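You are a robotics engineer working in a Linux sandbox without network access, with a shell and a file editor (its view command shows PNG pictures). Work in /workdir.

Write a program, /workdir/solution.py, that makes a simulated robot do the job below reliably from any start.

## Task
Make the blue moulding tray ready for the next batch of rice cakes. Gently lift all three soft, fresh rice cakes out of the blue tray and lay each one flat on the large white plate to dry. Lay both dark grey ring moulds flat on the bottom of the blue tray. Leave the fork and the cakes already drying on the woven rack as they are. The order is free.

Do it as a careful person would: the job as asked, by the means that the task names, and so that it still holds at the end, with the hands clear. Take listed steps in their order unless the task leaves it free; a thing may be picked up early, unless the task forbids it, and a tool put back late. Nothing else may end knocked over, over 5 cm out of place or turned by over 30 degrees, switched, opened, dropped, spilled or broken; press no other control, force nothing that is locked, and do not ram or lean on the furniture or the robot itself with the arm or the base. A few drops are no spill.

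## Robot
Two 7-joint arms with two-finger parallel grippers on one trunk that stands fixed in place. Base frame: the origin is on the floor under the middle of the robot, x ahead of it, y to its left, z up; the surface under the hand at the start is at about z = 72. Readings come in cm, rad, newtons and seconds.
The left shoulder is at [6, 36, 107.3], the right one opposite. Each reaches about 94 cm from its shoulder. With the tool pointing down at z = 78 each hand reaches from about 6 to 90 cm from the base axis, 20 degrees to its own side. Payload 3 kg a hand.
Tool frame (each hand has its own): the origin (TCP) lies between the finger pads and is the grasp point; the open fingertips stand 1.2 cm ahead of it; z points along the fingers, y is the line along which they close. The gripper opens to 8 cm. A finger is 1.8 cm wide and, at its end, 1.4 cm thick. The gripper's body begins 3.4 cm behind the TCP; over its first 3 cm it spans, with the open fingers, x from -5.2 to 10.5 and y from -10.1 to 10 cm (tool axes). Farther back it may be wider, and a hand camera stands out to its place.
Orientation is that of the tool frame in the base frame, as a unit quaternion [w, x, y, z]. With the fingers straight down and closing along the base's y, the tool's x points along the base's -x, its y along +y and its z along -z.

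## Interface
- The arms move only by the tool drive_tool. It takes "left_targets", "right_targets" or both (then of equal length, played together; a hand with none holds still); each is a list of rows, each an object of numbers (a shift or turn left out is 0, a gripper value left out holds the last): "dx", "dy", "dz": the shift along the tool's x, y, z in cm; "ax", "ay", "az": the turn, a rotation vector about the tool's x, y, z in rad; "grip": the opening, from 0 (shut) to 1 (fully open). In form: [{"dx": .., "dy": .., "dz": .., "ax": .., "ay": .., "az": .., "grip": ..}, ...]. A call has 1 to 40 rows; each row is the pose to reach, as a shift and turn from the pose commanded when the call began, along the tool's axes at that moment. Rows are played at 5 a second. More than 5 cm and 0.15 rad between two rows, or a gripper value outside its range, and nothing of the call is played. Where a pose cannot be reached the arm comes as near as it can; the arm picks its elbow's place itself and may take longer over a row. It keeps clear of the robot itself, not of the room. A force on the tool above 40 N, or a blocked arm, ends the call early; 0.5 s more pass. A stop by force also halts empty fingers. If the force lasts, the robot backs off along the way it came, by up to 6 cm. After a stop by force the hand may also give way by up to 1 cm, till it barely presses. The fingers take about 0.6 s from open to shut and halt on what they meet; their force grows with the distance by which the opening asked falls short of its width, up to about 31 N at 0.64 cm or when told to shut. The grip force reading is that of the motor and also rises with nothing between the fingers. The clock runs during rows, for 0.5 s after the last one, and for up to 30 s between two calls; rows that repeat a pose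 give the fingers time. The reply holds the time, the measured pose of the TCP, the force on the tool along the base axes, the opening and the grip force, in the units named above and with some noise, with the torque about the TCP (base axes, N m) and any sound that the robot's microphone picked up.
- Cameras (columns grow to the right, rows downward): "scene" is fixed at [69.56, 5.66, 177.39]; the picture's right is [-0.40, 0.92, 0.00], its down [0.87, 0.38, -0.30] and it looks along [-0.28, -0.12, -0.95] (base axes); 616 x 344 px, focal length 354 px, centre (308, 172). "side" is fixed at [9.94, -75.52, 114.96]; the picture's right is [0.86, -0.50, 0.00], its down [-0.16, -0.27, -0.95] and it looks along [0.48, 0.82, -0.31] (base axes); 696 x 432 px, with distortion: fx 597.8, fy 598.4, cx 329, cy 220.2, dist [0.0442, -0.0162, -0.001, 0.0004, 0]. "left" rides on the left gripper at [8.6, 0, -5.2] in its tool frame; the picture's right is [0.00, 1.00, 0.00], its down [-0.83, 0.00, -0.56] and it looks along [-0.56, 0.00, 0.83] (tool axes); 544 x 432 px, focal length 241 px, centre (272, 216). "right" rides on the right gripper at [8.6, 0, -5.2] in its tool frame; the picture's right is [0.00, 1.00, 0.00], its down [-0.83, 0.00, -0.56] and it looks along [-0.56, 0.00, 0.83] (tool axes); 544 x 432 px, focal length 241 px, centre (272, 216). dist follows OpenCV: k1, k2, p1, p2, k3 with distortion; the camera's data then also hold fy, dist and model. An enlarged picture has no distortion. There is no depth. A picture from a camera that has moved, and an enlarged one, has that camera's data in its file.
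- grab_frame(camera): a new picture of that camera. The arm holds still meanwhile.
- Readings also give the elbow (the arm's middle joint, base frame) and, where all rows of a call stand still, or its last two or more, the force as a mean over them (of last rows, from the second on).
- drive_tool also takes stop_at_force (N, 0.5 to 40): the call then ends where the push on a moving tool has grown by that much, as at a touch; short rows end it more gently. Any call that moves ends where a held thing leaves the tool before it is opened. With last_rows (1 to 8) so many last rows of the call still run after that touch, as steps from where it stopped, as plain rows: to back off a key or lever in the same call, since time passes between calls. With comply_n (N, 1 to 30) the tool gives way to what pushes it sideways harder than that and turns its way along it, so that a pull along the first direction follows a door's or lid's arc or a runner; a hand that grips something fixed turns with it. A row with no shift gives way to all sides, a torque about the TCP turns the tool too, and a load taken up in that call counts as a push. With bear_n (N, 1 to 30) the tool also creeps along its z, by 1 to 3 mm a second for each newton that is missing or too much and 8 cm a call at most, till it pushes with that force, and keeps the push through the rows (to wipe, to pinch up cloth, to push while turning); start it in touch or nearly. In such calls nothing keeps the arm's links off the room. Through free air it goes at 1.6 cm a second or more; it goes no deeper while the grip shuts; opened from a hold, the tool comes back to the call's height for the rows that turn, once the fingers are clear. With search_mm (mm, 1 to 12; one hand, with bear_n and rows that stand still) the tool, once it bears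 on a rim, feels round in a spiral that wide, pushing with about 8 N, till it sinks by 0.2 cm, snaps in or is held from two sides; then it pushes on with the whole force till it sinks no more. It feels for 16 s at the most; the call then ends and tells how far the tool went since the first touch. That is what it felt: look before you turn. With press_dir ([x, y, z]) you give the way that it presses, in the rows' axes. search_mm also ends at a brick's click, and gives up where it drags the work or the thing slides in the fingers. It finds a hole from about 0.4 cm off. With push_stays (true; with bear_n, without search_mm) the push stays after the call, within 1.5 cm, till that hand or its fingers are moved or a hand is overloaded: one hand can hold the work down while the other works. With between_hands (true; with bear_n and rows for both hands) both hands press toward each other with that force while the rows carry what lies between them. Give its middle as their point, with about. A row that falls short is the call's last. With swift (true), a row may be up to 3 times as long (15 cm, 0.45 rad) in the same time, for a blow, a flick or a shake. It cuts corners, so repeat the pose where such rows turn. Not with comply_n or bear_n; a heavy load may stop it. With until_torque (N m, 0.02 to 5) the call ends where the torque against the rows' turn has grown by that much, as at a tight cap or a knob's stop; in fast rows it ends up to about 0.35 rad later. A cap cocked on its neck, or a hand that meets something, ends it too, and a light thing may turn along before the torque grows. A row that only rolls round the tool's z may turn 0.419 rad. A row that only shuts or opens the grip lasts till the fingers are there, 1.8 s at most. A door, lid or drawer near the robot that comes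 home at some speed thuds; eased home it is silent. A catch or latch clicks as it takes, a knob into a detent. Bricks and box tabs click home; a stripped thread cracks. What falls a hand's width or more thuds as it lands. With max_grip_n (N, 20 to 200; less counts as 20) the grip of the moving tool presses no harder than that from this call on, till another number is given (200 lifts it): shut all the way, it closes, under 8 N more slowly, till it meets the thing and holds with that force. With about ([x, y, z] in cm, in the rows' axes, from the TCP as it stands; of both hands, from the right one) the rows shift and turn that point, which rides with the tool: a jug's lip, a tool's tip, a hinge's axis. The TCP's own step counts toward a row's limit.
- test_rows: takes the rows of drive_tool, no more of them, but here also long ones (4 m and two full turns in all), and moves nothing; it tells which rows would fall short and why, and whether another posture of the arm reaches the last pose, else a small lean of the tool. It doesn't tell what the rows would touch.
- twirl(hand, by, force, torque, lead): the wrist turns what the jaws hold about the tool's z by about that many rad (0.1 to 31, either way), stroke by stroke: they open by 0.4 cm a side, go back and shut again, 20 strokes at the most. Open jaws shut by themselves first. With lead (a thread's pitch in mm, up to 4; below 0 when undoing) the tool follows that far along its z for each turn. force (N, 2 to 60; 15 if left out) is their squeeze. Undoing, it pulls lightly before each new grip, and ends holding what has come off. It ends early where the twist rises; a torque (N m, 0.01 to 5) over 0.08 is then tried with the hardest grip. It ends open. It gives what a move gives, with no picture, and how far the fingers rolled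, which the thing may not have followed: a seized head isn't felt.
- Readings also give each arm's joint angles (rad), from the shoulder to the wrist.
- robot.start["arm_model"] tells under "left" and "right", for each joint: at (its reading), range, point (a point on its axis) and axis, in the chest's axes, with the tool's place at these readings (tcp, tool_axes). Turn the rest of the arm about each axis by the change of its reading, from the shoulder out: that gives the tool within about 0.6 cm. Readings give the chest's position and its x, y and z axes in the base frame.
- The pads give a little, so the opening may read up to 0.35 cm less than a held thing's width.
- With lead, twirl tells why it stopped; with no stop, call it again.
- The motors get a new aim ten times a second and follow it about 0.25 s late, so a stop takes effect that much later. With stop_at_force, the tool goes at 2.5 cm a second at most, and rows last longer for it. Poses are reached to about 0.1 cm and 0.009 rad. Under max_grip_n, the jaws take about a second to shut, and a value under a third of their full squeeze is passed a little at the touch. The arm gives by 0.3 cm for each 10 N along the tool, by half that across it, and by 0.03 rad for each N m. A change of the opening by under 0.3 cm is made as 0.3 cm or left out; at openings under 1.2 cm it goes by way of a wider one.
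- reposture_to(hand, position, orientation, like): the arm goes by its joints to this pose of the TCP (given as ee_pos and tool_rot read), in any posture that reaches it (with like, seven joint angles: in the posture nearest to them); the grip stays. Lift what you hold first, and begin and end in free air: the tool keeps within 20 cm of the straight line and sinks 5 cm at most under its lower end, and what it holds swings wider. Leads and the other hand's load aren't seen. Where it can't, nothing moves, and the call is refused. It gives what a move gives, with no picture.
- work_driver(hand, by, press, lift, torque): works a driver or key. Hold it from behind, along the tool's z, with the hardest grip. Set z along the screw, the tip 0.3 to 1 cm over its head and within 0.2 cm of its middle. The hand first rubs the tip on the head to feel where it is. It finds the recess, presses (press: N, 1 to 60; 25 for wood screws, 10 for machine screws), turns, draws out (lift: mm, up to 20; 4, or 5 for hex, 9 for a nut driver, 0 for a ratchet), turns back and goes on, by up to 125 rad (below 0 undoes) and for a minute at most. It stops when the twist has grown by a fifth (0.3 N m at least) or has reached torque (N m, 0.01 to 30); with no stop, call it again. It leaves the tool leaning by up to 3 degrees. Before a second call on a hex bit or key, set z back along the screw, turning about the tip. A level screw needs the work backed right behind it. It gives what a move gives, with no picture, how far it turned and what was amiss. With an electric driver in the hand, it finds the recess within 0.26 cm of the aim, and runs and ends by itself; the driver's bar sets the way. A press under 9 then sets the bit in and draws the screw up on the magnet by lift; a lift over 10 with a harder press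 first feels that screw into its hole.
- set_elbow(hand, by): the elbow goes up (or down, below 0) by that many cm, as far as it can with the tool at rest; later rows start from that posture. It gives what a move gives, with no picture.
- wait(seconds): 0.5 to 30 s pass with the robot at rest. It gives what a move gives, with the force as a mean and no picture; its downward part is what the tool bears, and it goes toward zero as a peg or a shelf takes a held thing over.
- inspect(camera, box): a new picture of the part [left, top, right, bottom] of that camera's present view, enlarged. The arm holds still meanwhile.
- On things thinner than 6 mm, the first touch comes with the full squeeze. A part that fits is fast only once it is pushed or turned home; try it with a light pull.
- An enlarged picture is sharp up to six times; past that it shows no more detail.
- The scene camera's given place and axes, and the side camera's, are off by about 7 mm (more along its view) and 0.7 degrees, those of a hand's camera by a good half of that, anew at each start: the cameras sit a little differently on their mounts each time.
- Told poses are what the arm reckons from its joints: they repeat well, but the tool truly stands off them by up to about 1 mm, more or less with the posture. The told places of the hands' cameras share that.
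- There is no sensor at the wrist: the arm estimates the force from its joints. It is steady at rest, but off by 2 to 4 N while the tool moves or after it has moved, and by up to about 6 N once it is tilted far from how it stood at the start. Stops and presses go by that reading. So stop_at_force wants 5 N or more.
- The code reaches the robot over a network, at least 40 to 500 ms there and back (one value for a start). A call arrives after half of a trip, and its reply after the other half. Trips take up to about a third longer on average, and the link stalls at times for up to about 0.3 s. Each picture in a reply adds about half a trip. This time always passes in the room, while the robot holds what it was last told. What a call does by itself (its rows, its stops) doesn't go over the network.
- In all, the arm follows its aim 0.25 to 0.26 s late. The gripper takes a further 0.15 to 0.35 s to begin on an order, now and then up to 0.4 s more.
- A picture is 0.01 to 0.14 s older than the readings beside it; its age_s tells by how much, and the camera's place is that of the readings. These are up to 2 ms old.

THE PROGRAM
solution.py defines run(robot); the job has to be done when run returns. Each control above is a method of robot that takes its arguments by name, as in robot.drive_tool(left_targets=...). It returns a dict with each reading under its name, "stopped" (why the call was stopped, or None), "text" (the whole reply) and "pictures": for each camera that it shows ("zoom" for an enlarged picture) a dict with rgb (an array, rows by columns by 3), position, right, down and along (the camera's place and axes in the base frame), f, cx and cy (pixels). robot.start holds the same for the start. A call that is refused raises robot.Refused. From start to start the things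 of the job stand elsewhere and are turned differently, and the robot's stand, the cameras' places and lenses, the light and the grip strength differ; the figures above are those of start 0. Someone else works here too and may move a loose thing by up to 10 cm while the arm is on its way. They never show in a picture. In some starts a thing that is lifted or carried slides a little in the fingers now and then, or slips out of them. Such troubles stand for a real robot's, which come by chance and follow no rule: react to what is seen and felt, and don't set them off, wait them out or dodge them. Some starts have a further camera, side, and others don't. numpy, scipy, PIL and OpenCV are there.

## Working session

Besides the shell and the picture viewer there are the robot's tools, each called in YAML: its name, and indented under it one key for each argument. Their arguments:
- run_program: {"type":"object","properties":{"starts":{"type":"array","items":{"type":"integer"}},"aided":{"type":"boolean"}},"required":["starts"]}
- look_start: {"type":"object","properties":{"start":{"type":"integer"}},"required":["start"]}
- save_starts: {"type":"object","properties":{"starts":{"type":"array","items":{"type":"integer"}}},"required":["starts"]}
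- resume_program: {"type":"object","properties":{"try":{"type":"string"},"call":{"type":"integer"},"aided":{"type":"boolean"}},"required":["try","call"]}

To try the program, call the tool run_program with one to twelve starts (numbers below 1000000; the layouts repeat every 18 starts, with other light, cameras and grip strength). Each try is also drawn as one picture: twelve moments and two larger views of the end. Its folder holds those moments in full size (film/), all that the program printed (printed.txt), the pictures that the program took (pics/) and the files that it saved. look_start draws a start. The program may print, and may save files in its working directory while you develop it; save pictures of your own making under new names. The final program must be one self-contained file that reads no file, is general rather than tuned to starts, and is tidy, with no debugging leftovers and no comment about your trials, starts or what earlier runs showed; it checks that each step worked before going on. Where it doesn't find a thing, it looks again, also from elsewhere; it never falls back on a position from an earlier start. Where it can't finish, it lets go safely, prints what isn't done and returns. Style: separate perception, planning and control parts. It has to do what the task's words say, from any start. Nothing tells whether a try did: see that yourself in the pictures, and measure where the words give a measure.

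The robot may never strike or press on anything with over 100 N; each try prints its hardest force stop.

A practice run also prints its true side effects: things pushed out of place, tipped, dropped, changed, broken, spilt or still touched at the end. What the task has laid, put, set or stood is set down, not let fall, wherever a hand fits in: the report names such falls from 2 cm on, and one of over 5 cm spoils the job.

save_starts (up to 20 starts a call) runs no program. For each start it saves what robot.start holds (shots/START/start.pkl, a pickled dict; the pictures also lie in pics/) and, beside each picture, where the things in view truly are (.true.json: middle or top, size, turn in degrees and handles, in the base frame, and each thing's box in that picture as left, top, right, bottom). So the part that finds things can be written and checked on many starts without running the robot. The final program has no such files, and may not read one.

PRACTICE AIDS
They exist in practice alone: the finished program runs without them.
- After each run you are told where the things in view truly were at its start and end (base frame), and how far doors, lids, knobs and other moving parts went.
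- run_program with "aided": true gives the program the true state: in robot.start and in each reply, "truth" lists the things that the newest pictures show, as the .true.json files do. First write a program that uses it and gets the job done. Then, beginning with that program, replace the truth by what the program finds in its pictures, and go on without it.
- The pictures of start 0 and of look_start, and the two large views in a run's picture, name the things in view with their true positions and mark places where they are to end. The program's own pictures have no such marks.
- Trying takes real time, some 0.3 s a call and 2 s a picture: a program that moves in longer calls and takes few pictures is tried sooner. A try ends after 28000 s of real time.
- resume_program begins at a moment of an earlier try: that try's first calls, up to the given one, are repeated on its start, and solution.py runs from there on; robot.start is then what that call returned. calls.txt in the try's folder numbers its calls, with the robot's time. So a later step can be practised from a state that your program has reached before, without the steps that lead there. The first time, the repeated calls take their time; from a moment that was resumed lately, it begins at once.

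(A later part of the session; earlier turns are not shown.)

```bash
cd /workdir && wc -l src/* && cut -c1-260 runs/006_start19/log.txt | head -120
```

```text
  170 src/a_head.py
  402 src/b_perception.py
  221 src/c_planning.py
   77 src/d_control.py
  219 src/e_job.py
 1089 total
1 t 2.9 l 11  [44.96, 45.03, 104.98] [ 0. -0. -0.] F [0.8, -0.6, -2.0] w 7.99 0.0  
2 t 5.9 r 11  [63.0, -3.02, 105.93] [ 0.  -0.1 -0. ] F [-0.5, 0.1, -0.3] w 7.99 0.1  
3 LOOK right [('fresh', [33.3, -13.2, 73.0]), ('dinne', [75.1, -11.8, 73.5]), ('fresh', [39.4, -15.2, 73.0]), ('fresh', [38.7, -4.9, 73.0]), ('ring ', [53.8, -2.3, 72.6]), ('blue ', [33.8, -8.0, 72.3]), ('ring ', [74.9, 10.2, 72.8])]
   measure_mount_error (array([ 0.2 ,  0.03, -0.18]), np.float64(0.48480263352394104)) cpu 0.2
4 t 8.9 r 9  [41.4, -4.93, 104.19] [-0.   -0.35  0.01] F [0.4, 1.5, -0.9] w 7.99 0.0  
5 LOOK right [('fresh', [33.3, -13.2, 73.0]), ('dinne', [75.1, -11.8, 73.5]), ('fresh', [39.4, -15.2, 73.0]), ('fresh', [38.7, -4.9, 73.0]), ('ring ', [53.8, -2.3, 72.6]), ('blue ', [33.8, -8.0, 72.3]), ('ring ', [74.9, 10.2, 72.8]), ('blue ', [33.8, -8.0, 74.
   measure_mount_error (array([ 0.2 ,  0.03, -0.18]), np.float64(0.4926157593727112)) cpu 0.1
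   read_scene ({'tray': Tray(xy=array([33.8 , -7.66]), yaw=np.float64(1.5910699565329989)), 'plate': Plate(xy=array([ 75.03, -11.4 ]))}, [('rice', 'tray', '[ 33.39 -12.92]', 1.0), ('rice', 'tray', '[ 39.44 -14.94]', 1.0), ('rice', 'tray', '[38.45 -4.83]', 1.0)
   plan_set_down Pose(position=array([76.85, -8.18, 74.4 ]), angles=array([ 1.2 ,  0.  , -0.06])) cpu 0.6
   plan_grasp (Pose(position=array([ 33.39, -12.92,  73.7 ]), angles=array([-1.05,  0.  ,  0.  ])), np.float64(0.6700000000000006)) cpu 0.0
   plan_set_down Pose(position=array([76.85, -8.18, 74.4 ]), angles=array([ 1.2 ,  0.  , -0.06])) cpu 0.6
   plan_grasp (Pose(position=array([ 39.43, -14.91,  73.97]), angles=array([ 0.3 ,  0.  , -0.06])), np.float64(0.40800000000000025)) cpu 0.0
   plan_set_down Pose(position=array([76.85, -8.18, 74.4 ]), angles=array([ 1.2 ,  0.  , -0.06])) cpu 0.6
   plan_grasp (Pose(position=array([38.45, -4.83, 73.7 ]), angles=array([0., 0., 0.])), np.float64(0.14400000000000032)) cpu 0.0
6 t 14.6 r 10  [38.33, -4.84, 80.43] [ 0. -0.  0.] F [0.3, 0.5, -0.2] w 7.99 0.1  
7 LOOK right [('fresh', [33.3, -13.2, 73.0]), ('dinne', [75.1, -11.8, 73.5]), ('fresh', [39.4, -15.2, 73.0]), ('fresh', [38.7, -4.9, 73.0]), ('ring ', [53.8, -2.3, 72.6]), ('blue ', [33.8, -8.0, 72.3]), ('ring ', [74.9, 10.2, 72.8]), ('blue ', [33.8, -8.0, 74.
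   measure_mount_error (array([ 0.21,  0.03, -0.19]), np.float64(0.5401602983474731)) cpu 0.2
   observe tray [('rice', 'tray', '[ 39.42 -15.08]', 0.98), ('rice', 'tray', '[38.4  -4.96]', 1.0), ('rice', 'tray', '[ 33.37 -13.03]', 0.98)] 588
   plan_grasp (Pose(position=array([38.4 , -4.96, 73.7 ]), angles=array([0., 0., 0.])), np.float64(0.0)) cpu 0.0
8 t 16.5 r 2 {'max_grip_n': 20} [38.32, -4.87, 80.43] [ 0. -0.  0.] F [0.5, 0.4, 0.1] w 6.41 0.0  
9 t 18.1 r 4  [38.38, -4.94, 80.25] [ 0. -0.  0.] F [-0.1, 0.7, 0.5] w 6.41 0.0  
10 t 21.6 r 14 {'stop_at_force': 10} [38.39, -4.97, 74.91] [ 0.    0.01 -0.  ] F [-0.1, 1.1, -0.5] w 6.41 0.1  
11 t 25.0 r 16 {'stop_at_force': 5} [38.44, -4.94, 73.58] [ 0. -0.  0.] F [-0.6, 0.4, 0.0] w 6.41 0.1 stopped in row 13 (right hand): the force on the tool changed by as much as was asked; the commanded pose now  
12 t 26.5 r 4  [38.44, -4.92, 73.68] [ 0. -0.  0.] F [-0.1, 0.2, -0.3] w 6.41 0.0  
13 t 28.0 r 2 {'max_grip_n': 20} [38.45, -4.92, 73.68] [ 0. -0.  0.] F [-0.1, 0.3, -0.2] w 4.21 0.4  
14 LOOK right [('fresh', [33.3, -13.2, 73.0]), ('dinne', [75.1, -11.8, 73.5]), ('fresh', [39.4, -15.2, 73.0]), ('fresh', [38.7, -4.9, 73.0]), ('ring ', [53.8, -2.3, 72.6]), ('blue ', [33.9, -8.0, 72.3]), ('ring ', [74.9, 10.2, 72.8]), ('blue ', [33.9, -8.0, 74
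15 t 30.5 r 7  [38.44, -4.97, 75.35] [ 0. -0.  0.] F [-0.6, 0.3, -0.5] w 4.21 0.9  
16 LOOK right [('fresh', [33.3, -13.2, 73.0]), ('dinne', [75.1, -11.8, 73.5]), ('fresh', [39.4, -15.2, 73.0]), ('fresh', [38.7, -5.0, 74.4]), ('ring ', [53.8, -2.3, 72.6]), ('blue ', [33.9, -8.0, 72.3]), ('ring ', [74.9, 10.2, 72.8]), ('blue ', [33.9, -8.0, 74
NCC 0.71 1 -8
   plan_set_down Pose(position=array([76.85, -8.18, 74.4 ]), angles=array([ 1.2 ,  0.  , -0.06])) cpu 0.6
17 t 37.7 r 28  [76.81, -8.31, 80.37] [ 1.2   0.   -0.06] F [-0.4, 0.3, -0.3] w 4.21 0.2  
18 LOOK right [('fresh', [33.3, -13.2, 73.0]), ('dinne', [75.1, -11.8, 73.5]), ('fresh', [39.4, -15.2, 73.0]), ('fresh', [76.9, -8.1, 79.3]), ('ring ', [53.8, -2.3, 72.6]), ('blue ', [33.9, -8.0, 72.3]), ('ring ', [74.9, 10.2, 72.8])]
NCC 0.69 2 -3
   confirm_dish (True, Plate(xy=array([ 75.55, -11.68]))) cpu 0.0
   observe plate [] 0
   plan_set_down Pose(position=array([77.37, -8.47, 74.4 ]), angles=array([ 1.2 ,  0.  , -0.06])) cpu 0.5
19 t 40.1 r 4  [77.34, -8.47, 80.26] [ 1.19  0.   -0.06] F [-1.1, 1.0, 0.4] w 4.21 0.1  
20 t 43.4 r 13 {'stop_at_force': 10} [77.48, -8.5, 75.62] [ 1.2  -0.   -0.06] F [-0.2, 0.5, -0.4] w 4.21 0.5  
21 t 46.7 r 16 {'stop_at_force': 5} [77.37, -8.48, 74.35] [ 1.2   0.   -0.06] F [-2.0, 1.4, 0.7] w 4.21 0.5 stopped in row 13 (right hand): the force on the tool changed by as much as was asked; the commanded pose now  
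22 t 48.2 r 2 {'max_grip_n': 20} [77.36, -8.48, 74.37] [ 1.2   0.   -0.06] F [-1.5, 1.3, 0.4] w 5.62 0.1  
23 t 50.8 r 9  [77.34, -8.46, 76.85] [ 1.2   0.   -0.06] F [-1.2, 0.2, -0.5] w 5.62 0.0  
24 t 52.5 r 5  [77.38, -8.47, 80.29] [ 1.2   0.   -0.06] F [-1.3, 1.4, -1.0] w 5.62 0.0  
25 t 54.0 r 2 {'max_grip_n': 20} [77.38, -8.46, 80.28] [ 1.2   0.   -0.06] F [-1.2, 1.3, -1.1] w 7.99 0.1  
26 t 57.7 r 14  [62.87, -2.94, 105.78] [ 0.  -0.1 -0. ] F [0.6, 0.9, 0.3] w 7.99 0.1  
27 LOOK right [('fresh', [33.3, -13.2, 73.0]), ('dinne', [75.0, -11.8, 73.5]), ('fresh', [39.4, -15.2, 73.0]), ('fresh', [77.3, -8.3, 73.6]), ('ring ', [53.8, -2.3, 72.6]), ('blue ', [33.9, -8.0, 72.3]), ('ring ', [74.9, 10.2, 72.8])]
   measure_mount_error (array([ 0.2 ,  0.03, -0.18]), np.float64(0.4852434992790222)) cpu 0.1
28 t 60.7 r 9  [41.33, -4.99, 104.16] [ 0.   -0.34  0.  ] F [1.5, 0.8, -0.1] w 7.99 0.1  
29 LOOK right [('fresh', [33.3, -13.2, 73.0]), ('dinne', [75.0, -11.8, 73.5]), ('fresh', [39.4, -15.2, 73.0]), ('fresh', [77.3, -8.3, 73.6]), ('ring ', [53.8, -2.3, 72.6]), ('blue ', [33.9, -8.0, 72.3]), ('ring ', [74.9, 10.2, 72.8]), ('blue ', [33.9, -8.0, 74
   read_scene ({'tray': Tray(xy=array([33.83, -7.68]), yaw=np.float64(1.5924001517645123)), 'plate': Plate(xy=array([ 74.93, -11.36]))}, [('rice', 'tray', '[ 33.43 -12.94]', 1.0), ('rice', 'tray', '[ 39.46 -14.96]', 1.0), ('rice', 'plate', '[77.59 -8.57]', 0.6
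   plan_set_down Pose(position=array([ 75.54, -15.  ,  74.4 ]), angles=array([-1.5 ,  0.  ,  0.06])) cpu 0.3
   plan_grasp (Pose(position=array([ 33.43, -12.94,  73.7 ]), angles=array([-1.05,  0.  ,  0.  ])), np.float64(0.4540000000000001)) cpu 0.0
   plan_set_down Pose(position=array([ 75.54, -15.  ,  74.4 ]), angles=array([-1.5 ,  0.  ,  0.06])) cpu 0.3
   plan_grasp (Pose(position=array([ 39.46, -14.93,  73.97]), angles=array([ 0.  ,  0.  , -0.06])), np.float64(0.4800000000000004)) cpu 0.0
30 t 65.9 r 14  [33.32, -12.97, 80.35] [-1.05 -0.   -0.01] F [-0.3, 0.7, 0.2] w 7.99 0.0  
31 LOOK right [('fresh', [33.3, -13.2, 73.0]), ('dinne', [75.0, -11.8, 73.5]), ('fresh', [39.4, -15.2, 73.0]), ('fresh', [77.3, -8.3, 73.6]), ('ring ', [53.8, -2.3, 72.6]), ('blue ', [33.9, -8.0, 72.3]), ('ring ', [74.9, 10.2, 72.8]), ('blue ', [33.9, -8.0, 74
   observe tray [('rice', 'tray', '[ 39.48 -15.14]', 0.92), ('rice', 'tray', '[ 33.36 -13.03]', 1.0)] 596
   plan_grasp (Pose(position=array([ 33.36, -13.03,  73.7 ]), angles=array([-1.05,  0.  ,  0.  ])), np.float64(0.4)) cpu 0.0
32 t 67.8 r 2 {'max_grip_n': 20} [33.3, -12.97, 80.36] [-1.05 -0.   -0.01] F [-0.5, 0.8, 0.3] w 6.41 0.1  
33 t 69.3 r 4  [33.38, -13.01, 80.35] [-1.05 -0.    0.  ] F [-0.2, 0.2, -0.2] w 6.41 0.0  
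34 t 72.9 r 14 {'stop_at_force': 10} [33.36, -13.08, 74.87] [-1.05 -0.    0.  ] F [-0.4, 0.9, -0.4] w 6.41 0.0  
35 t 76.2 r 16 {'stop_at_force': 5} [33.41, -12.99, 73.57] [-1.05 -0.    0.  ] F [-0.5, 0.7, 0.6] w 6.41 0.0 stopped in row 13 (right hand): the force on the tool changed by as much as was asked; the commanded pose now  
36 t 77.7 r 4  [33.39, -13.03, 73.67] [-1.05  0.   -0.  ] F [0.5, 0.6, -0.4] w 6.41 0.1  
37 t 79.3 r 2 {'max_grip_n': 20} [33.39, -13.02, 73.68] [-1.05  0.   -0.  ] F [0.4, 0.6, -0.1] w 4.21 0.1  
38 LOOK right [('fresh', [33.4, -13.2, 73.0]), ('dinne', [75.0, -11.8, 73.5]), ('fresh', [39.4, -15.2, 73.0]), ('fresh', [77.3, -8.3, 73.6]), ('ring ', [53.8, -2.3, 72.6]), ('blue ', [33.9, -8.0, 72.3]), ('ring ', [74.9, 10.2, 72.8]), ('blue ', [33.9, -8.0, 74
39 t 81.7 r 7  [33.32, -13.03, 75.23] [-1.05  0.   -0.  ] F [0.7, 0.9, -0.9] w 4.21 0.1  
40 LOOK right [('fresh', [33.3, -13.2, 74.4]), ('dinne', [75.0, -11.8, 73.5]), ('fresh', [39.4, -15.2, 73.0]), ('fresh', [77.3, -8.3, 73.6]), ('ring ', [53.8, -2.3, 72.6]), ('blue ', [33.9, -8.0, 72.3]), ('ring ', [74.9, 10.2, 72.8]), ('blue ', [33.9, -8.0, 74
NCC 0.83 0 -5
   plan_set_down Pose(position=array([ 75.54, -15.  ,  74.4 ]), angles=array([-1.5 ,  0.  ,  0.06])) cpu 0.3
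41 t 89.1 r 30  [75.58, -15.18, 80.51] [-1.5   0.    0.07] F [-0.9, 0.9, -0.7] w 4.21 0.3  
42 LOOK right [('fresh', [75.6, -15.3, 79.6]), ('dinne', [75.0, -11.8, 73.5]), ('fresh', [39.4, -15.2, 73.0]), ('fresh', [77.3, -8.3, 73.6]), ('ring ', [53.8, -2.3, 72.6]), ('blue ', [33.9, -8.0, 72.3]), ('ring ', [74.9, 10.2, 72.8]), ('stain', [64.8, -39.8, 6
NCC 0.69 0 -1
   confirm_dish (False, Plate(xy=array([ 74.93, -11.36]))) cpu 0.0
   observe plate [('rice', 'plate', '[77.56 -8.51]', 0.98)] 0
   plan_set_down Pose(position=array([ 77.55, -15.44,  74.4 ]), angles=array([-1.2 ,  0.  ,  0.06])) cpu 0.3
43 t 91.9 r 7  [77.5, -15.43, 80.3] [-1.21 -0.    0.06] F [-0.4, 0.6, -0.8] w 4.21 0.9  
44 LOOK right [('fresh', [77.6, -15.6, 79.3]), ('dinne', [75.0, -11.8, 73.5]), ('fresh', [39.4, -15.2, 73.0]), ('fresh', [77.3, -8.3, 73.6]), ('ring ', [53.8, -2.3, 72.6]), ('blue ', [33.9, -8.0, 72.3]), ('ring ', [74.9, 10.2, 72.8]), ('stain', [64.8, -39.8, 6
NCC 0.8 0 -1
   confirm_dish (True, Plate(xy=array([ 75.76, -12.06]))) cpu 0.0
   observe plate [('rice', 'plate', '[77.51 -8.52]', 1.0)] 0
   plan_set_down Pose(position=array([ 77.58, -15.28,  74.4 ]), angles=array([-1.2 ,  0.  ,  0.06])) cpu 0.3
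45 t 94.2 r 4  [77.6, -15.32, 80.25] [-1.2   0.    0.06] F [-0.8, -0.5, -1.0] w 4.21 0.4  
46 t 97.5 r 13 {'stop_at_force': 10} [77.58, -15.2, 75.68] [-1.2   0.    0.06] F [-0.1, 0.7, -0.3] w 4.21 0.4  
47 t 101.1 r 17 {'stop_at_force': 5} [77.58, -15.27, 74.32] [-1.2  -0.    0.06] F [-1.1, 1.0, 1.8] w 4.21 0.3 stopped in row 14 (right hand): the force on the tool changed by as much as was asked; the commanded pose now  
48 t 102.6 r 2 {'max_grip_n': 20} [77.58, -15.27, 74.34] [-1.2  -0.    0.06] F [-0.4, 0.9, 0.0] w 5.62 0.1  
49 t 105.2 r 9  [77.53, -15.26, 76.79] [-1.2  -0.    0.06] F [0.3, 1.3, -1.2] w 5.62 0.1  
50 t 106.9 r 5  [77.57, -15.31, 80.3] [-1.2  -0.    0.06] F [-0.5, 1.0, -0.9] w 5.62 0.1  
51 t 108.2 r 2 {'max_grip_n': 20} [77.6, -15.29, 80.35] [-1.2  -0.    0.06] F [-0.1, 0.9, -0.8] w 7.99 0.1  
52 t 111.7 r 14  [63.05, -2.99, 105.89] [ 0.  -0.1 -0. ] F [0.2, 0.3, -0.8] w 7.99 0.1  
53 LOOK right [('fresh', [77.5, -15.4, 73.6]), ('dinne', [74.9, -11.8, 73.5]), ('fresh', [39.4, -15.2, 73.0]), ('fresh', [77.3, -8.3, 73.6]), ('ring ', [53.8, -2.3, 72.6]), ('blue ', [33.9, -8.0, 72.3]), ('ring ', [74.9, 10.2, 72.8])]
54 t 114.6 r 9  [41.34, -4.91, 104.23] [-0.   -0.35  0.  ] F [0.4, 1.1, 0.4] w 7.99 0.1  
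55 LOOK right [('fresh', [77.5, -15.4, 73.6]), ('dinne', [74.9, -11.8, 73.5]), ('fresh', [39.4, -15.2, 73.0]), ('fresh', [77.3, -8.3, 73.6]), ('ring ', [53.8, -2.3, 72.6]), ('blue ', [33.9, -8.0, 72.3]), ('ring ', [74.9, 10.2, 72.8]), ('blue ', [33.9, -8.0, 74
   read_scene ({'tray': Tray(xy=array([33.82, -7.64]), yaw=np.float64(1.591857857858314)), 'plate': Plate(xy=array([ 74.86, -11.4 ]))}, [('rice', 'tray', '[ 39.46 -14.94]', 1.0), ('rice', 'plate', '[ 77.88 -14.94]', 0.75), ('rice', 'plate', '[77.5  -8.63]', 0.
   plan_set_down Pose(position=array([ 71.16, -11.36,  74.4 ]), angles=array([-0.15,  0.  , -0.06])) cpu 0.2
   plan_grasp (Pose(position=array([ 39.46, -14.91,  73.97]), angles=array([ 0.  ,  0.  , -0.06])), np.float64(0.318)) cpu 0.0
56 t 118.6 r 10  [39.32, -14.92, 80.35] [-0.   -0.   -0.06] F [-1.2, 0.3, 1.5] w 7.99 0.0  
57 LOOK right [('fresh', [77.5, -15.4, 73.6]), ('dinne', [74.9, -11.8, 73.5]), ('fresh', [39.4, -15.2, 73.0]), ('fresh', [77.3, -8.3, 73.6]), ('ring ', [53.8, -2.3, 72.6]), ('blue ', [33.9, -8.0, 72.3]), ('ring ', [74.9, 10.2, 72.8]), ('blue ', [33.9, -8.0, 74
   observe tray [('rice', 'tray', '[ 39.38 -15.2 ]', 1.0)] 540
   plan_grasp (Pose(position=array([ 39.38, -15.16,  73.97]), angles=array([ 0.  ,  0.  , -0.06])), np.float64(0.3)) cpu 0.0
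58 t 120.4 r 2 {'max_grip_n': 20} [39.38, -14.99, 80.28] [-0.   -0.   -0.06] F [-1.3, -0.1, 1.3] w 6.41 0.0  
59 t 121.9 r 4  [39.4, -15.14, 80.27] [-0.   -0.   -0.06] F [-0.6, 0.0, 1.2] w 6.41 0.0  
60 t 125.4 r 14 {'stop_at_force': 10} [39.44, -15.21, 75.19] [ 0.    0.   -0.06] F [0.0, 0.8, 0.0] w 6.41 0.2  
61 t 128.9 r 16 {'stop_at_force': 5} [39.37, -15.1, 73.83] [-0.    0.01 -0.06] F [-0.6, 0.5, 1.1] w 6.41 0.3 stopped in row 14 (right hand): the force on the tool changed by as much as was asked; the commanded pose now  
62 t 130.5 r 4  [39.37, -15.21, 73.93] [-0.    0.01 -0.06] F [-0.3, 0.5, -0.8] w 6.41 0.1  
63 t 132.2 r 2 {'max_grip_n': 20} [39.34, -15.18, 73.92] [ 0.   -0.   -0.06] F [-0.3, 0.5, -0.3] w 4.21 0.0  
64 LOOK right [('fresh', [77.5, -15.4, 73.6]), ('dinne', [74.9, -11.8, 73.5]), ('fresh', [39.4, -15.3, 73.0]), ('fresh', [77.3, -8.3, 73.6]), ('ring ', [53.8, -2.3, 72.6]), ('blue ', [33.9, -7.9, 72.3]), ('ring ', [74.9, 10.2, 72.8]), ('blue ', [33.9, -7.9, 74
65 t 134.7 r 7  [39.29, -15.16, 75.5] [ 0.   -0.   -0.06] F [-0.5, -0.3, -0.9] w 4.21 0.0  
66 LOOK right [('fresh', [77.5, -15.4, 73.6]), ('dinne', [74.9, -11.8, 73.5]), ('fresh', [39.4, -15.3, 73.0]), ('fresh', [77.3, -8.3, 73.6]), ('ring ', [53.8, -2.3, 72.6]), ('blue ', [33.9, -7.9, 72.3]), ('ring ', [74.9, 10.2, 72.8]), ('blue ', [33.9, -7.9, 74
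NCC 0.71 1 -35
67 t 137.1 r 7  [39.36, -15.11, 74.04] [ 0.   -0.   -0.06] F [0.5, 0.9, 2.3] w 4.21 0.4  
68 t 138.5 r 2 {'max_grip_n': 20} [39.37, -15.12, 73.99] [ 0.   -0.   -0.06] F [0.5, 1.0, 2.1] w 3.82 1.1  
69 LOOK right [('fresh', [77.5, -15.4, 73.6]), ('dinne', [74.9, -11.8, 73.5]), ('fresh', [39.4, -15.2, 72.9]), ('fresh', [77.3, -8.3, 73.6]), ('ring ', [53.8, -2.3, 72.6]), ('blue ', [33.9, -7.9, 72.3]), ('ring ', [74.9, 10.2, 72.8]), ('blue ', [33.9, -7.9, 74
70 t 141.0 r 7  [39.29, -15.15, 75.58] [ 0.   -0.   -0.06] F [0.1, 0.1, -0.3] w 3.82 0.2  
71 LOOK right [('fresh', [77.5, -15.4, 73.6]), ('dinne', [74.9, -11.8, 73.5]), ('fresh', [39.4, -15.3, 72.9]), ('fresh', [77.3, -8.3, 73.6]), ('ring ', [53.8, -2.3, 72.6]), ('blue ', [33.9, -7.9, 72.3]), ('ring ', [74.9, 10.2, 72.8]), ('blue ', [33.9, -7.9, 74
NCC 0.66 1 -34
72 t 143.5 r 7  [39.39, -15.14, 74.04] [ 0.   -0.   -0.06] F [-0.7, 0.8, 1.7] w 3.82 0.7  
73 t 144.8 r 2 {'max_grip_n': 20} [39.33, -15.16, 73.95] [ 0.   -0.   -0.06] F [-1.0, 0.5, 0.1] w 5.62 0.1  
74 t 147.4 r 9  [39.31, -15.19, 76.44] [ 0.   -0.   -0.06] F [-0.1, 0.3, -0.5] w 5.62 0.0  
75 t 149.3 r 6  [39.34, -15.18, 80.31] [ 0.    0.   -0.06] F [-0.1, 0.2, -0.5] w 5.62 0.1  
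76 t 151.0 r 2 {'max_grip_n': 20} [39.33, -15.16, 80.31] [ 0.   -0.   -0.06] F [0.0, 0.1, -0.4] w 7.99 0.0  
PRINT Looking again: the rice cake did not come up with the hand.
```

```bash
cd /workdir && for r in 002 003 004; do echo == $r; cut -c1-200 runs/${r}_start0/printed.txt | grep -v "^ *$" | head -70; done
```

```text
== 002
clock: 1.4
left_ee_pos: [49.95, 44.98, 105.02]
left_tool_rot: [-0.001, -0.001, 1.0, -0.002]
left_contact_force: [0.6, 0.0, 0.2]
left_torque: [0.16, 0.0, 0.02]
left_width: 8.02
left_finger_force: 0.0
left_joint angles: [-0.056, -0.274, -0.141, 2.424, -0.042, 0.993, -0.168]
left_elbow: [5.32, 37.1, 139.91]
right_ee_pos: [64.31, -17.71, 105.4]
right_tool_rot: [0.0, 0.0, 1.0, 0.0]
right_contact_force: [-0.6, 0.8, 0.9]
right_torque: [-0.17, -0.05, -0.02]
right_width: 8.02
right_finger_force: 0.1
right_joint angles: [0.234, 0.204, 0.077, 1.848, -0.017, 1.089, 0.316]
right_elbow: [19.89, -32.0, 136.61]
left joints allow a turn about the tool's z of: [4.189, -2.269]
chest position: [0.02, -0.01, 107.3]
chest axes: [[1.0, 0.0001, -0.0001], [-0.0001, 1.0, 0.0001], [0.0001, -0.0001, 1.0]]
['stopped', 'text', 'clock', 'left_ee_pos', 'left_tool_rot', 'left_contact_force', 'left_torque', 'left_width', 'left_finger_force', 'left_joint angles', 'left_elbow', 'right_ee_pos', 'right_tool_rot'
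 t 10.7 p [38.76, 5.09, 73.75] F [0.7, 0.4, 0.7] w 8.02 ff 0.2 None
w7.0 t 12.2 p [38.76, 5.08, 73.75] F [0.8, 0.4, 0.5] w 6.99 ff 0.1 None
   wait t 13.3 p [38.76, 5.08, 73.75] F [0.6, 0.4, 0.6] w 6.99 ff 0.1 None
[{'name': 'fresh rice cake', 'centre': [33.3, -3.2, 73.0], 'corners': [[35.0, -1.2, 72.6], [31.8, -1.0, 72.9], [31.1, -4.2, 72.6], [34.8, -5.2, 72.9]], 'top_z': 74.0}, {'name': 'fresh rice cake', 'cen
w6.4 t 14.6 p [38.76, 5.08, 73.75] F [0.7, 0.5, 0.6] w 6.38 ff 0.1 None
   wait t 15.7 p [38.76, 5.08, 73.75] F [0.7, 0.4, 0.6] w 6.38 ff 0.0 None
[{'name': 'fresh rice cake', 'centre': [33.3, -3.2, 73.0], 'corners': [[35.0, -1.2, 72.6], [31.8, -1.0, 72.9], [31.1, -4.2, 72.6], [34.8, -5.2, 72.9]], 'top_z': 74.0}, {'name': 'fresh rice cake', 'cen
w6.0 t 17.1 p [38.76, 5.08, 73.75] F [0.7, 0.5, 0.6] w 6.0 ff 0.1 None
   wait t 18.2 p [38.76, 5.08, 73.75] F [0.7, 0.4, 0.6] w 6.0 ff 0.0 None
[{'name': 'fresh rice cake', 'centre': [33.3, -3.2, 73.0], 'corners': [[35.0, -1.2, 72.6], [31.8, -1.0, 72.9], [31.1, -4.2, 72.6], [34.8, -5.2, 72.9]], 'top_z': 74.0}, {'name': 'fresh rice cake', 'cen
w5.7 t 19.6 p [38.76, 5.08, 73.75] F [0.6, 0.5, 0.5] w 5.7 ff 0.0 None
   wait t 20.7 p [38.76, 5.08, 73.75] F [0.8, 0.4, 0.5] w 5.7 ff 0.0 None
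[{'name': 'fresh rice cake', 'centre': [33.3, -3.2, 73.0], 'corners': [[35.0, -1.2, 72.6], [31.8, -1.0, 72.9], [31.1, -4.2, 72.6], [34.8, -5.2, 72.9]], 'top_z': 74.0}, {'name': 'fresh rice cake', 'cen
w5.4 t 22.1 p [38.76, 5.08, 73.75] F [0.7, 0.5, 0.5] w 5.4 ff 0.0 None
   wait t 23.2 p [38.76, 5.08, 73.75] F [0.7, 0.5, 0.6] w 5.4 ff 0.0 None
[{'name': 'fresh rice cake', 'centre': [33.3, -3.2, 73.0], 'corners': [[35.0, -1.2, 72.6], [31.8, -1.0, 72.9], [31.1, -4.2, 72.6], [34.8, -5.2, 72.9]], 'top_z': 74.0}, {'name': 'fresh rice cake', 'cen
w5.1 t 24.6 p [38.76, 5.08, 73.75] F [0.7, 0.5, 0.5] w 5.09 ff 0.0 None
   wait t 25.7 p [38.76, 5.08, 73.75] F [0.6, 0.5, 0.4] w 5.09 ff 0.1 None
[{'name': 'fresh rice cake', 'centre': [33.3, -3.2, 73.0], 'corners': [[35.0, -1.2, 72.6], [31.8, -1.0, 72.9], [31.1, -4.2, 72.6], [34.8, -5.2, 72.9]], 'top_z': 74.0}, {'name': 'fresh rice cake', 'cen
w4.8 t 27.1 p [38.76, 5.08, 73.75] F [0.7, 0.5, 0.6] w 4.79 ff 0.0 None
   wait t 28.2 p [38.76, 5.08, 73.75] F [0.8, 0.5, 0.6] w 4.79 ff 0.1 None
[{'name': 'fresh rice cake', 'centre': [33.3, -3.2, 73.0], 'corners': [[35.0, -1.2, 72.6], [31.8, -1.0, 72.9], [31.1, -4.2, 72.6], [34.8, -5.2, 72.9]], 'top_z': 74.0}, {'name': 'fresh rice cake', 'cen
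w4.5 t 29.5 p [38.76, 5.08, 73.75] F [0.8, 0.6, 0.6] w 4.41 ff 0.1 None
   wait t 30.6 p [38.76, 5.08, 73.75] F [0.7, 0.5, 0.5] w 4.41 ff 0.1 None
[{'name': 'fresh rice cake', 'centre': [33.3, -3.2, 73.0], 'corners': [[35.0, -1.2, 72.6], [31.8, -1.0, 72.9], [31.1, -4.2, 72.6], [34.8, -5.2, 72.9]], 'top_z': 74.0}, {'name': 'fresh rice cake', 'cen
w4.2 t 31.9 p [38.76, 5.08, 73.75] F [0.8, 0.5, 0.6] w 4.1 ff 0.1 None
   wait t 33.0 p [38.76, 5.08, 73.75] F [0.7, 0.5, 0.5] w 4.1 ff 0.2 None
[{'name': 'fresh rice cake', 'centre': [33.3, -3.2, 73.0], 'corners': [[35.0, -1.2, 72.6], [31.8, -1.0, 72.9], [31.1, -4.2, 72.6], [34.8, -5.2, 72.9]], 'top_z': 74.0}, {'name': 'fresh rice cake', 'cen
up t 34.9 p [38.67, 4.96, 84.93] F [-0.6, -0.1, -1.0] w 4.1 ff 0.2 None
plate t 37.1 p [65.04, -5.83, 85.01] F [-0.7, 0.3, 1.3] w 4.1 ff 0.5 None
stopped stopped in row 3 (right hand): the force on the tool changed by as much as was asked; the commanded pose now lies on the row's line, as far along as the tool got
down t 42.7 p [65.07, -5.97, 73.87] F [0.0, -1.4, 1.9] w 4.1 ff 0.3 stopped in row 3 (right hand): the force on the tool changed by as much as was asked; the commanded pose now lies on the row's line,
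== 003
stopped stopped in row 15 (right hand): the force on the tool changed by as much as was asked; the commanded pose now lies on the row's line, as far along as the tool got
plate centre t 8.0 p [65.21, -6.06, 73.85] F [0.4, -1.2, 1.7] w 0.0 ff 23.4 stopped in row 15 (right hand): the force on the tool changed by as much as was asked; the commanded pose now lies on the ro
stopped stopped in row 4 (right hand): the force on the tool changed by as much as was asked; the commanded pose now lies on the row's line, as far along as the tool got
plate r5 t 11.4 p [60.2, -6.07, 75.32] F [0.5, 0.3, 3.1] w 0.0 ff 22.2 stopped in row 4 (right hand): the force on the tool changed by as much as was asked; the commanded pose now lies on the row's li
stopped stopped in row 7 (right hand): the force on the tool changed by as much as was asked; the commanded pose now lies on the row's line, as far along as the tool got
plate r7 t 14.9 p [58.28, -6.14, 75.51] F [0.5, -1.0, 2.6] w 0.0 ff 22.5 stopped in row 7 (right hand): the force on the tool changed by as much as was asked; the commanded pose now lies on the row's 
stopped stopped in row 12 (right hand): the force on the tool changed by as much as was asked; the commanded pose now lies on the row's line, as far along as the tool got
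plate r10 t 19.4 p [55.27, -6.0, 75.71] F [0.0, -0.5, 1.0] w 0.0 ff 22.5 stopped in row 12 (right hand): the force on the tool changed by as much as was asked; the commanded pose now lies on the row's
stopped stopped in row 27 (right hand): the force on the tool changed by as much as was asked; the commanded pose now lies on the row's line, as far along as the tool got
plate r12.8 t 27.2 p [52.42, -6.1, 73.23] F [-0.9, -1.5, 2.4] w 0.0 ff 22.7 stopped in row 27 (right hand): the force on the tool changed by as much as was asked; the commanded pose now lies on the ro
stopped stopped in row 10 (right hand): the force on the tool changed by as much as was asked; the commanded pose now lies on the row's line, as far along as the tool got
rack t 33.2 p [54.91, 10.04, 73.8] F [0.2, -0.3, 2.0] w 0.0 ff 22.5 stopped in row 10 (right hand): the force on the tool changed by as much as was asked; the commanded pose now lies on the row's line
stopped stopped in row 12 (right hand): the force on the tool changed by as much as was asked; the commanded pose now lies on the row's line, as far along as the tool got
tray rim t 39.2 p [47.42, 5.01, 78.43] F [-1.2, -1.3, -0.1] w 0.0 ff 23.2 stopped in row 12 (right hand): the force on the tool changed by as much as was asked; the commanded pose now lies on the row'
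stopped stopped in row 10 (right hand): the force on the tool changed by as much as was asked; the commanded pose now lies on the row's line, as far along as the tool got
tray floor t 45.1 p [37.03, 11.0, 73.77] F [-1.4, 0.3, 2.0] w 0.0 ff 22.7 stopped in row 10 (right hand): the force on the tool changed by as much as was asked; the commanded pose now lies on the row'
 t 49.5 p [38.66, 5.05, 73.68] F [0.1, 0.1, 0.7] w 8.02 ff 0.0 None
w4.8 t 50.7 p [38.65, 5.06, 73.69] F [0.0, 0.4, 0.8] w 4.79 ff 0.7 None
   wait t 52.2 p [38.65, 5.06, 73.69] F [0.0, 0.3, 0.7] w 4.79 ff 0.1 None
[([33.4, -3.1, 73.0], 74.0, [[35.0, -1.2, 72.6], [31.9, -1.0, 72.9], [31.1, -4.1, 72.6], [34.9, -5.2, 72.9]]), ([39.4, -5.1, 73.0], 74.1, [[41.7, -6.4, 72.8], [40.2, -2.8, 72.4], [37.0, -4.9, 72.7], [
w4.4 t 54.2 p [38.64, 5.06, 73.69] F [0.0, 0.3, 0.8] w 4.22 ff 0.1 None
   wait t 55.8 p [38.64, 5.06, 73.69] F [0.0, 0.2, 0.7] w 4.33 ff 0.0 None
[([33.4, -3.1, 73.0], 74.0, [[35.0, -1.2, 72.6], [31.9, -1.0, 72.9], [31.1, -4.1, 72.6], [34.9, -5.2, 72.9]]), ([39.4, -5.1, 73.0], 74.1, [[41.7, -6.4, 72.8], [40.2, -2.8, 72.4], [37.0, -4.9, 72.7], [
w4.0 t 57.1 p [38.65, 5.06, 73.69] F [0.0, 0.1, 0.7] w 3.84 ff 0.3 None
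   wait t 58.7 p [38.64, 5.06, 73.69] F [0.0, 0.2, 0.7] w 3.84 ff 0.1 None
[([33.4, -3.1, 73.0], 74.0, [[35.0, -1.2, 72.6], [31.9, -1.0, 72.9], [31.1, -4.1, 72.6], [34.9, -5.2, 72.9]]), ([39.4, -5.1, 73.0], 74.1, [[41.7, -6.4, 72.8], [40.2, -2.8, 72.4], [37.0, -4.9, 72.7], [
w3.6 t 60.1 p [38.64, 5.06, 73.69] F [0.0, 0.1, 0.7] w 3.53 ff 0.3 None
   wait t 61.6 p [38.64, 5.06, 73.69] F [0.1, 0.2, 0.7] w 3.53 ff 0.2 None
[([33.4, -3.1, 73.0], 74.0, [[35.0, -1.2, 72.6], [31.9, -1.0, 72.9], [31.1, -4.1, 72.6], [34.9, -5.2, 72.9]]), ([39.4, -5.1, 73.0], 74.1, [[41.7, -6.4, 72.8], [40.2, -2.8, 72.4], [37.0, -4.9, 72.7], [
w3.2 t 63.0 p [38.65, 5.06, 73.69] F [0.1, 0.1, 0.7] w 3.08 ff 0.7 None
   wait t 64.5 p [38.64, 5.06, 73.69] F [0.0, 0.2, 0.7] w 3.08 ff 0.4 None
[([33.4, -3.1, 73.0], 74.0, [[35.0, -1.2, 72.6], [31.9, -1.0, 72.9], [31.1, -4.1, 72.6], [34.9, -5.2, 72.9]]), ([39.4, -5.1, 73.0], 74.1, [[41.7, -6.4, 72.8], [40.2, -2.8, 72.4], [37.0, -4.9, 72.7], [
w2.8 t 65.7 p [38.64, 5.06, 73.69] F [0.1, 0.1, 0.7] w 2.7 ff 1.0 None
   wait t 67.2 p [38.64, 5.06, 73.69] F [0.1, 0.2, 0.7] w 2.7 ff 0.8 None
[([33.4, -3.1, 73.0], 74.0, [[35.0, -1.2, 72.6], [31.9, -1.0, 72.9], [31.1, -4.1, 72.6], [34.9, -5.2, 72.9]]), ([39.4, -5.1, 73.0], 74.1, [[41.7, -6.4, 72.8], [40.2, -2.8, 72.4], [37.0, -4.9, 72.7], [
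w2.4 t 68.3 p [38.64, 5.06, 73.69] F [0.1, 0.2, 0.7] w 2.32 ff 1.0 None
   wait t 69.9 p [38.65, 5.06, 73.69] F [0.1, 0.2, 0.7] w 2.32 ff 0.2 None
[([33.4, -3.1, 73.0], 74.0, [[35.0, -1.2, 72.6], [31.9, -1.0, 72.9], [31.1, -4.1, 72.6], [34.9, -5.2, 72.9]]), ([39.4, -5.1, 73.0], 74.1, [[41.7, -6.4, 72.8], [40.2, -2.8, 72.4], [37.0, -4.9, 72.7], [
w2.0 t 71.2 p [38.65, 5.06, 73.69] F [0.1, 0.2, 0.8] w 1.94 ff 1.0 None
   wait t 72.8 p [38.65, 5.06, 73.69] F [0.2, 0.1, 0.6] w 1.94 ff 0.9 None
[([33.4, -3.1, 73.0], 74.0, [[35.0, -1.2, 72.6], [31.9, -1.0, 72.9], [31.1, -4.1, 72.6], [34.9, -5.2, 72.9]]), ([39.4, -5.1, 73.0], 74.1, [[41.7, -6.4, 72.8], [40.2, -2.8, 72.4], [37.0, -4.9, 72.7], [
[([33.4, -3.1, 73.0], 74.0, [[35.0, -1.2, 72.6], [31.9, -1.0, 72.9], [31.1, -4.1, 72.6], [34.9, -5.2, 72.9]]), ([39.4, -5.1, 73.0], 74.1, [[41.7, -6.4, 72.8], [40.2, -2.8, 72.4], [37.0, -4.9, 72.7], [
[([33.4, -3.1, 73.0], 74.0, [[35.0, -1.2, 72.6], [31.9, -1.0, 72.9], [31.1, -4.1, 72.6], [34.9, -5.2, 72.9]]), ([39.4, -5.1, 73.0], 74.1, [[41.7, -6.4, 72.8], [40.2, -2.8, 72.4], [37.0, -4.9, 72.7], [
== 004
at t 6.3 p [38.73, 5.03, 73.68] F [0.9, -1.6, 1.2] w 6.99 ff 0.2 None
w4.90 t 7.7 p [38.73, 5.03, 73.68] F [1.0, -1.4, 1.1] w 4.9 ff 0.0 None
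   wait t 8.7 p [38.73, 5.04, 73.68] F [0.9, -1.5, 1.1] w 4.9 ff 0.0 None
   lifted t 10.1 p [38.71, 5.09, 75.25] F [-0.1, -0.9, 1.6] w 4.9 ff 0.1 None
      ([38.7, 5.1, 73.0], 74.1, [[41.2, 5.0, 72.7], [37.7, 7.5, 73.2], [36.1, 5.0, 72.8], [38.5, 2.6, 73.3]])
w4.75 t 15.2 p [38.7, 5.12, 73.71] F [0.9, -0.5, -0.7] w 4.83 ff 0.1 None
   wait t 16.2 p [38.71, 5.12, 73.71] F [0.9, -0.5, -0.6] w 4.71 ff 0.1 None
   lifted t 17.4 p [38.63, 5.05, 75.15] F [-0.9, -0.3, -1.2] w 4.71 ff 0.1 None
      ([38.7, 5.1, 73.0], 74.1, [[41.2, 5.0, 72.7], [37.7, 7.5, 73.2], [36.1, 5.0, 72.8], [38.6, 2.7, 73.0]])
w4.60 t 21.2 p [38.76, 5.15, 73.75] F [0.2, 0.0, 0.9] w 4.6 ff 0.1 None
   wait t 22.3 p [38.76, 5.15, 73.75] F [0.2, -0.1, 1.0] w 4.6 ff 0.4 None
   lifted t 23.5 p [38.73, 5.11, 75.18] F [1.0, -1.8, -1.5] w 4.6 ff 0.0 None
      ([38.7, 5.1, 73.0], 74.1, [[41.2, 5.0, 72.7], [37.7, 7.5, 73.1], [36.1, 5.0, 72.8], [38.5, 2.8, 73.0]])
w4.45 t 27.4 p [38.67, 5.11, 73.73] F [1.3, 0.4, 2.3] w 4.41 ff 0.5 None
   wait t 28.4 p [38.67, 5.11, 73.73] F [1.2, 0.3, 2.3] w 4.41 ff 0.3 None
   lifted t 29.6 p [38.67, 5.1, 75.15] F [0.2, -1.4, -0.9] w 4.41 ff 0.3 None
      ([38.7, 5.1, 74.0], 75.1, [[39.9, 2.9, 73.9], [40.8, 6.1, 73.6], [37.1, 7.1, 74.0], [37.1, 2.9, 74.0]])
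at t 37.1 p [39.36, -5.16, 73.69] F [-0.8, -0.8, 0.9] w 7.03 ff 0.1 None
w4.80 t 42.8 p [39.4, -5.25, 73.71] F [-0.9, -0.2, 2.5] w 4.83 ff 0.1 None
   wait t 43.9 p [39.4, -5.25, 73.71] F [-0.9, -0.3, 2.6] w 4.83 ff 0.1 None
   lifted t 45.1 p [39.41, -5.14, 75.19] F [-0.9, -0.9, -2.2] w 4.83 ff 0.1 None
      ([39.4, -5.2, 73.0], 74.1, [[41.7, -6.5, 72.8], [40.1, -2.9, 72.4], [36.9, -5.0, 72.7], [38.2, -7.4, 72.8]])
w4.65 t 48.9 p [39.38, -5.17, 73.71] F [0.5, 1.1, 1.9] w 4.64 ff 0.1 None
   wait t 50.0 p [39.38, -5.18, 73.71] F [0.4, 1.1, 1.8] w 4.64 ff 0.4 None
   lifted t 51.1 p [39.44, -5.23, 75.17] F [0.2, 0.4, -2.1] w 4.64 ff 0.0 None
      ([39.4, -5.2, 73.0], 74.1, [[41.7, -6.5, 72.8], [40.1, -2.9, 72.4], [36.9, -4.9, 72.7], [38.2, -7.3, 72.8]])
w4.50 t 59.4 p [39.39, -5.18, 73.75] F [-0.2, -0.5, 1.2] w 4.52 ff 0.2 None
   wait t 60.4 p [39.39, -5.18, 73.75] F [-0.2, -0.6, 1.2] w 4.52 ff 0.0 None
   lifted t 61.6 p [39.39, -5.22, 75.16] F [-1.2, -0.4, -0.9] w 4.52 ff 0.1 None
      ([39.4, -5.2, 73.0], 74.1, [[41.7, -6.5, 72.8], [40.1, -2.9, 72.6], [37.0, -4.9, 72.7], [38.2, -7.3, 72.8]])
at t 77.5 p [33.35, -3.22, 73.75] F [-0.2, -1.5, 6.0] w 6.99 ff 0.1 None
w4.70 t 83.2 p [33.37, -3.21, 73.73] F [2.5, -2.2, 4.0] w 4.71 ff 0.0 None
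   wait t 84.3 p [33.37, -3.21, 73.73] F [2.3, -2.2, 4.0] w 4.71 ff 0.4 None
   lifted t 85.5 p [33.19, -3.21, 75.03] F [0.7, 0.8, 0.2] w 4.71 ff 0.2 None
      ([33.2, -3.2, 73.7], 74.9, [[34.9, -1.2, 73.8], [31.8, -1.0, 73.7], [31.2, -4.4, 73.4], [34.7, -5.2, 73.2]])
w4.40 t 89.9 p [33.33, -3.2, 73.74] F [-1.6, -0.3, 1.3] w 4.41 ff 0.0 None
   wait t 91.0 p [33.33, -3.2, 73.74] F [-1.6, -0.3, 1.3] w 4.41 ff 0.1 None
   lifted t 92.1 p [33.31, -3.23, 75.15] F [0.5, 0.7, -0.1] w 4.41 ff 0.1 None
      ([33.3, -3.2, 74.1], 75.1, [[34.8, -5.2, 74.1], [35.0, -1.2, 73.7], [31.8, -1.0, 74.1], [31.2, -4.4, 73.6]])
```

```bash
cd /workdir && grep -n "NCC\|PRINT\|confirm\|stopped" runs/006_start0/log.txt | cut -c1-230 | grep -v "as much as was asked" | head -90; grep -n "PRINT\|confirm" runs/006_start23/log.txt | cut -c1-200
```

```text
29:NCC 0.66 0 -7
33:NCC 0.65 3 -4
34:   confirm_dish (False, Plate(xy=array([65.2 , -6.19]))) cpu 0.0
39:NCC 0.99 0 0
40:   confirm_dish (True, Plate(xy=array([67.17, -0.45]))) cpu 0.0
75:NCC 0.4 1 -15
81:NCC 0.44 -1 -11
87:PRINT Looking again: the rice cake did not come up with the hand.
110:NCC 0.82 1 -9
114:NCC 0.8 1 -3
115:   confirm_dish (True, Plate(xy=array([66.97, -0.61]))) cpu 0.0
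145:NCC 0.41 3 -35
151:NCC 0.53 1 -35
157:PRINT Looking again: the rice cake did not come up with the hand.
178:NCC 0.6 0 -11
182:NCC 0.58 12 -28
183:   confirm_dish (True, Plate(xy=array([67.24, -0.42]))) cpu 0.0
215:NCC 0.38 -3 9
221:NCC 0.44 7 -35
227:PRINT Looking again: the rice cake did not come up with the hand.
248:NCC 0.55 2 -35
254:NCC 0.48 1 -35
260:PRINT Looking again: the rice cake did not come up with the hand.
282:NCC 0.5 0 -35
288:NCC 0.62 1 -34
294:PRINT Looking again: the rice cake did not come up with the hand.
315:NCC 0.66 0 -35
321:NCC 0.67 0 -34
327:PRINT Looking again: the rice cake did not come up with the hand.
355:   confirm_dish (False, Tray(xy=array([33.89,  1.93]), yaw=np.float64(1.58855593954066))) cpu 0.0
363:   confirm_dish (False, Tray(xy=array([33.81,  1.92]), yaw=np.float64(1.5936293452105366))) cpu 0.0
371:   confirm_dish (False, Tray(xy=array([33.78,  1.94]), yaw=np.float64(1.5924104124854759))) cpu 0.0
379:   confirm_dish (False, Tray(xy=array([33.77,  1.98]), yaw=np.float64(1.59285010015141))) cpu 0.0
387:   confirm_dish (False, Tray(xy=array([33.78,  1.92]), yaw=np.float64(1.5924769143337012))) cpu 0.0
395:   confirm_dish (False, Tray(xy=array([33.79,  1.94]), yaw=np.float64(1.593412171618327))) cpu 0.0
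407:PRINT Looking again: the ring mould could not be brought to the tray.
436:   confirm_dish (False, Tray(xy=array([33.84,  1.88]), yaw=np.float64(1.5932472468266317))) cpu 0.0
444:   confirm_dish (False, Tray(xy=array([33.82,  1.95]), yaw=np.float64(1.5950822891506502))) cpu 0.0
452:   confirm_dish (False, Tray(xy=array([33.8 ,  1.92]), yaw=np.float64(1.5945182392985213))) cpu 0.0
460:   confirm_dish (True, Tray(xy=array([33.9 ,  1.91]), yaw=np.float64(1.60268262246493))) cpu 0.0
477:PRINT Looking again: no way to take a ring mould.
501:   confirm_dish (True, Tray(xy=array([33.86,  1.76]), yaw=np.float64(1.582896696105316))) cpu 0.0
517:PRINT Not done: a rice cake does not lie well in the plate.
35:   confirm_dish (True, Plate(xy=array([ 90.5 , -12.16]))) cpu 0.0
52:PRINT Looking again: no free place in reach for a rice cake.
58:PRINT Looking again: no free place in reach for a rice cake.
64:PRINT Looking again: no free place in reach for a rice cake.
70:PRINT Looking again: no free place in reach for a rice cake.
76:PRINT Looking again: no free place in reach for a rice cake.
82:PRINT Looking again: no free place in reach for a rice cake.
88:PRINT Looking again: no free place in reach for a rice cake.
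94:PRINT Looking again: no free place in reach for a rice cake.
122:   confirm_dish (False, Tray(xy=array([39.95, -9.15]), yaw=np.float64(1.5829728806039836))) cpu 0.0
129:   confirm_dish (False, Tray(xy=array([39.81, -9.13]), yaw=np.float64(1.5866699621246572))) cpu 0.0
136:   confirm_dish (False, Tray(xy=array([39.82, -9.15]), yaw=np.float64(1.5867008920244545))) cpu 0.0
143:   confirm_dish (False, Tray(xy=array([39.82, -9.1 ]), yaw=np.float64(1.5864214785781163))) cpu 0.0
150:   confirm_dish (False, Tray(xy=array([39.83, -9.14]), yaw=np.float64(1.5870565379821662))) cpu 0.0
157:   confirm_dish (False, Tray(xy=array([39.8 , -9.12]), yaw=np.float64(1.5870880365007902))) cpu 0.0
168:PRINT Looking again: the ring mould could not be brought to the tray.
197:   confirm_dish (True, Tray(xy=array([39.82, -9.26]), yaw=np.float64(1.5904024053038996))) cpu 0.0
230:   confirm_dish (True, Tray(xy=array([39.53, -9.14]), yaw=np.float64(1.5975820044687543))) cpu 0.0
239:PRINT Looking again: no free place in reach for a ring mould.
263:   confirm_dish (True, Tray(xy=array([39.48, -9.16]), yaw=np.float64(1.596280879701949))) cpu 0.0
283:PRINT Not done: a rice cake does not lie well in the plate; a rice cake does not lie well in the plate.
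```

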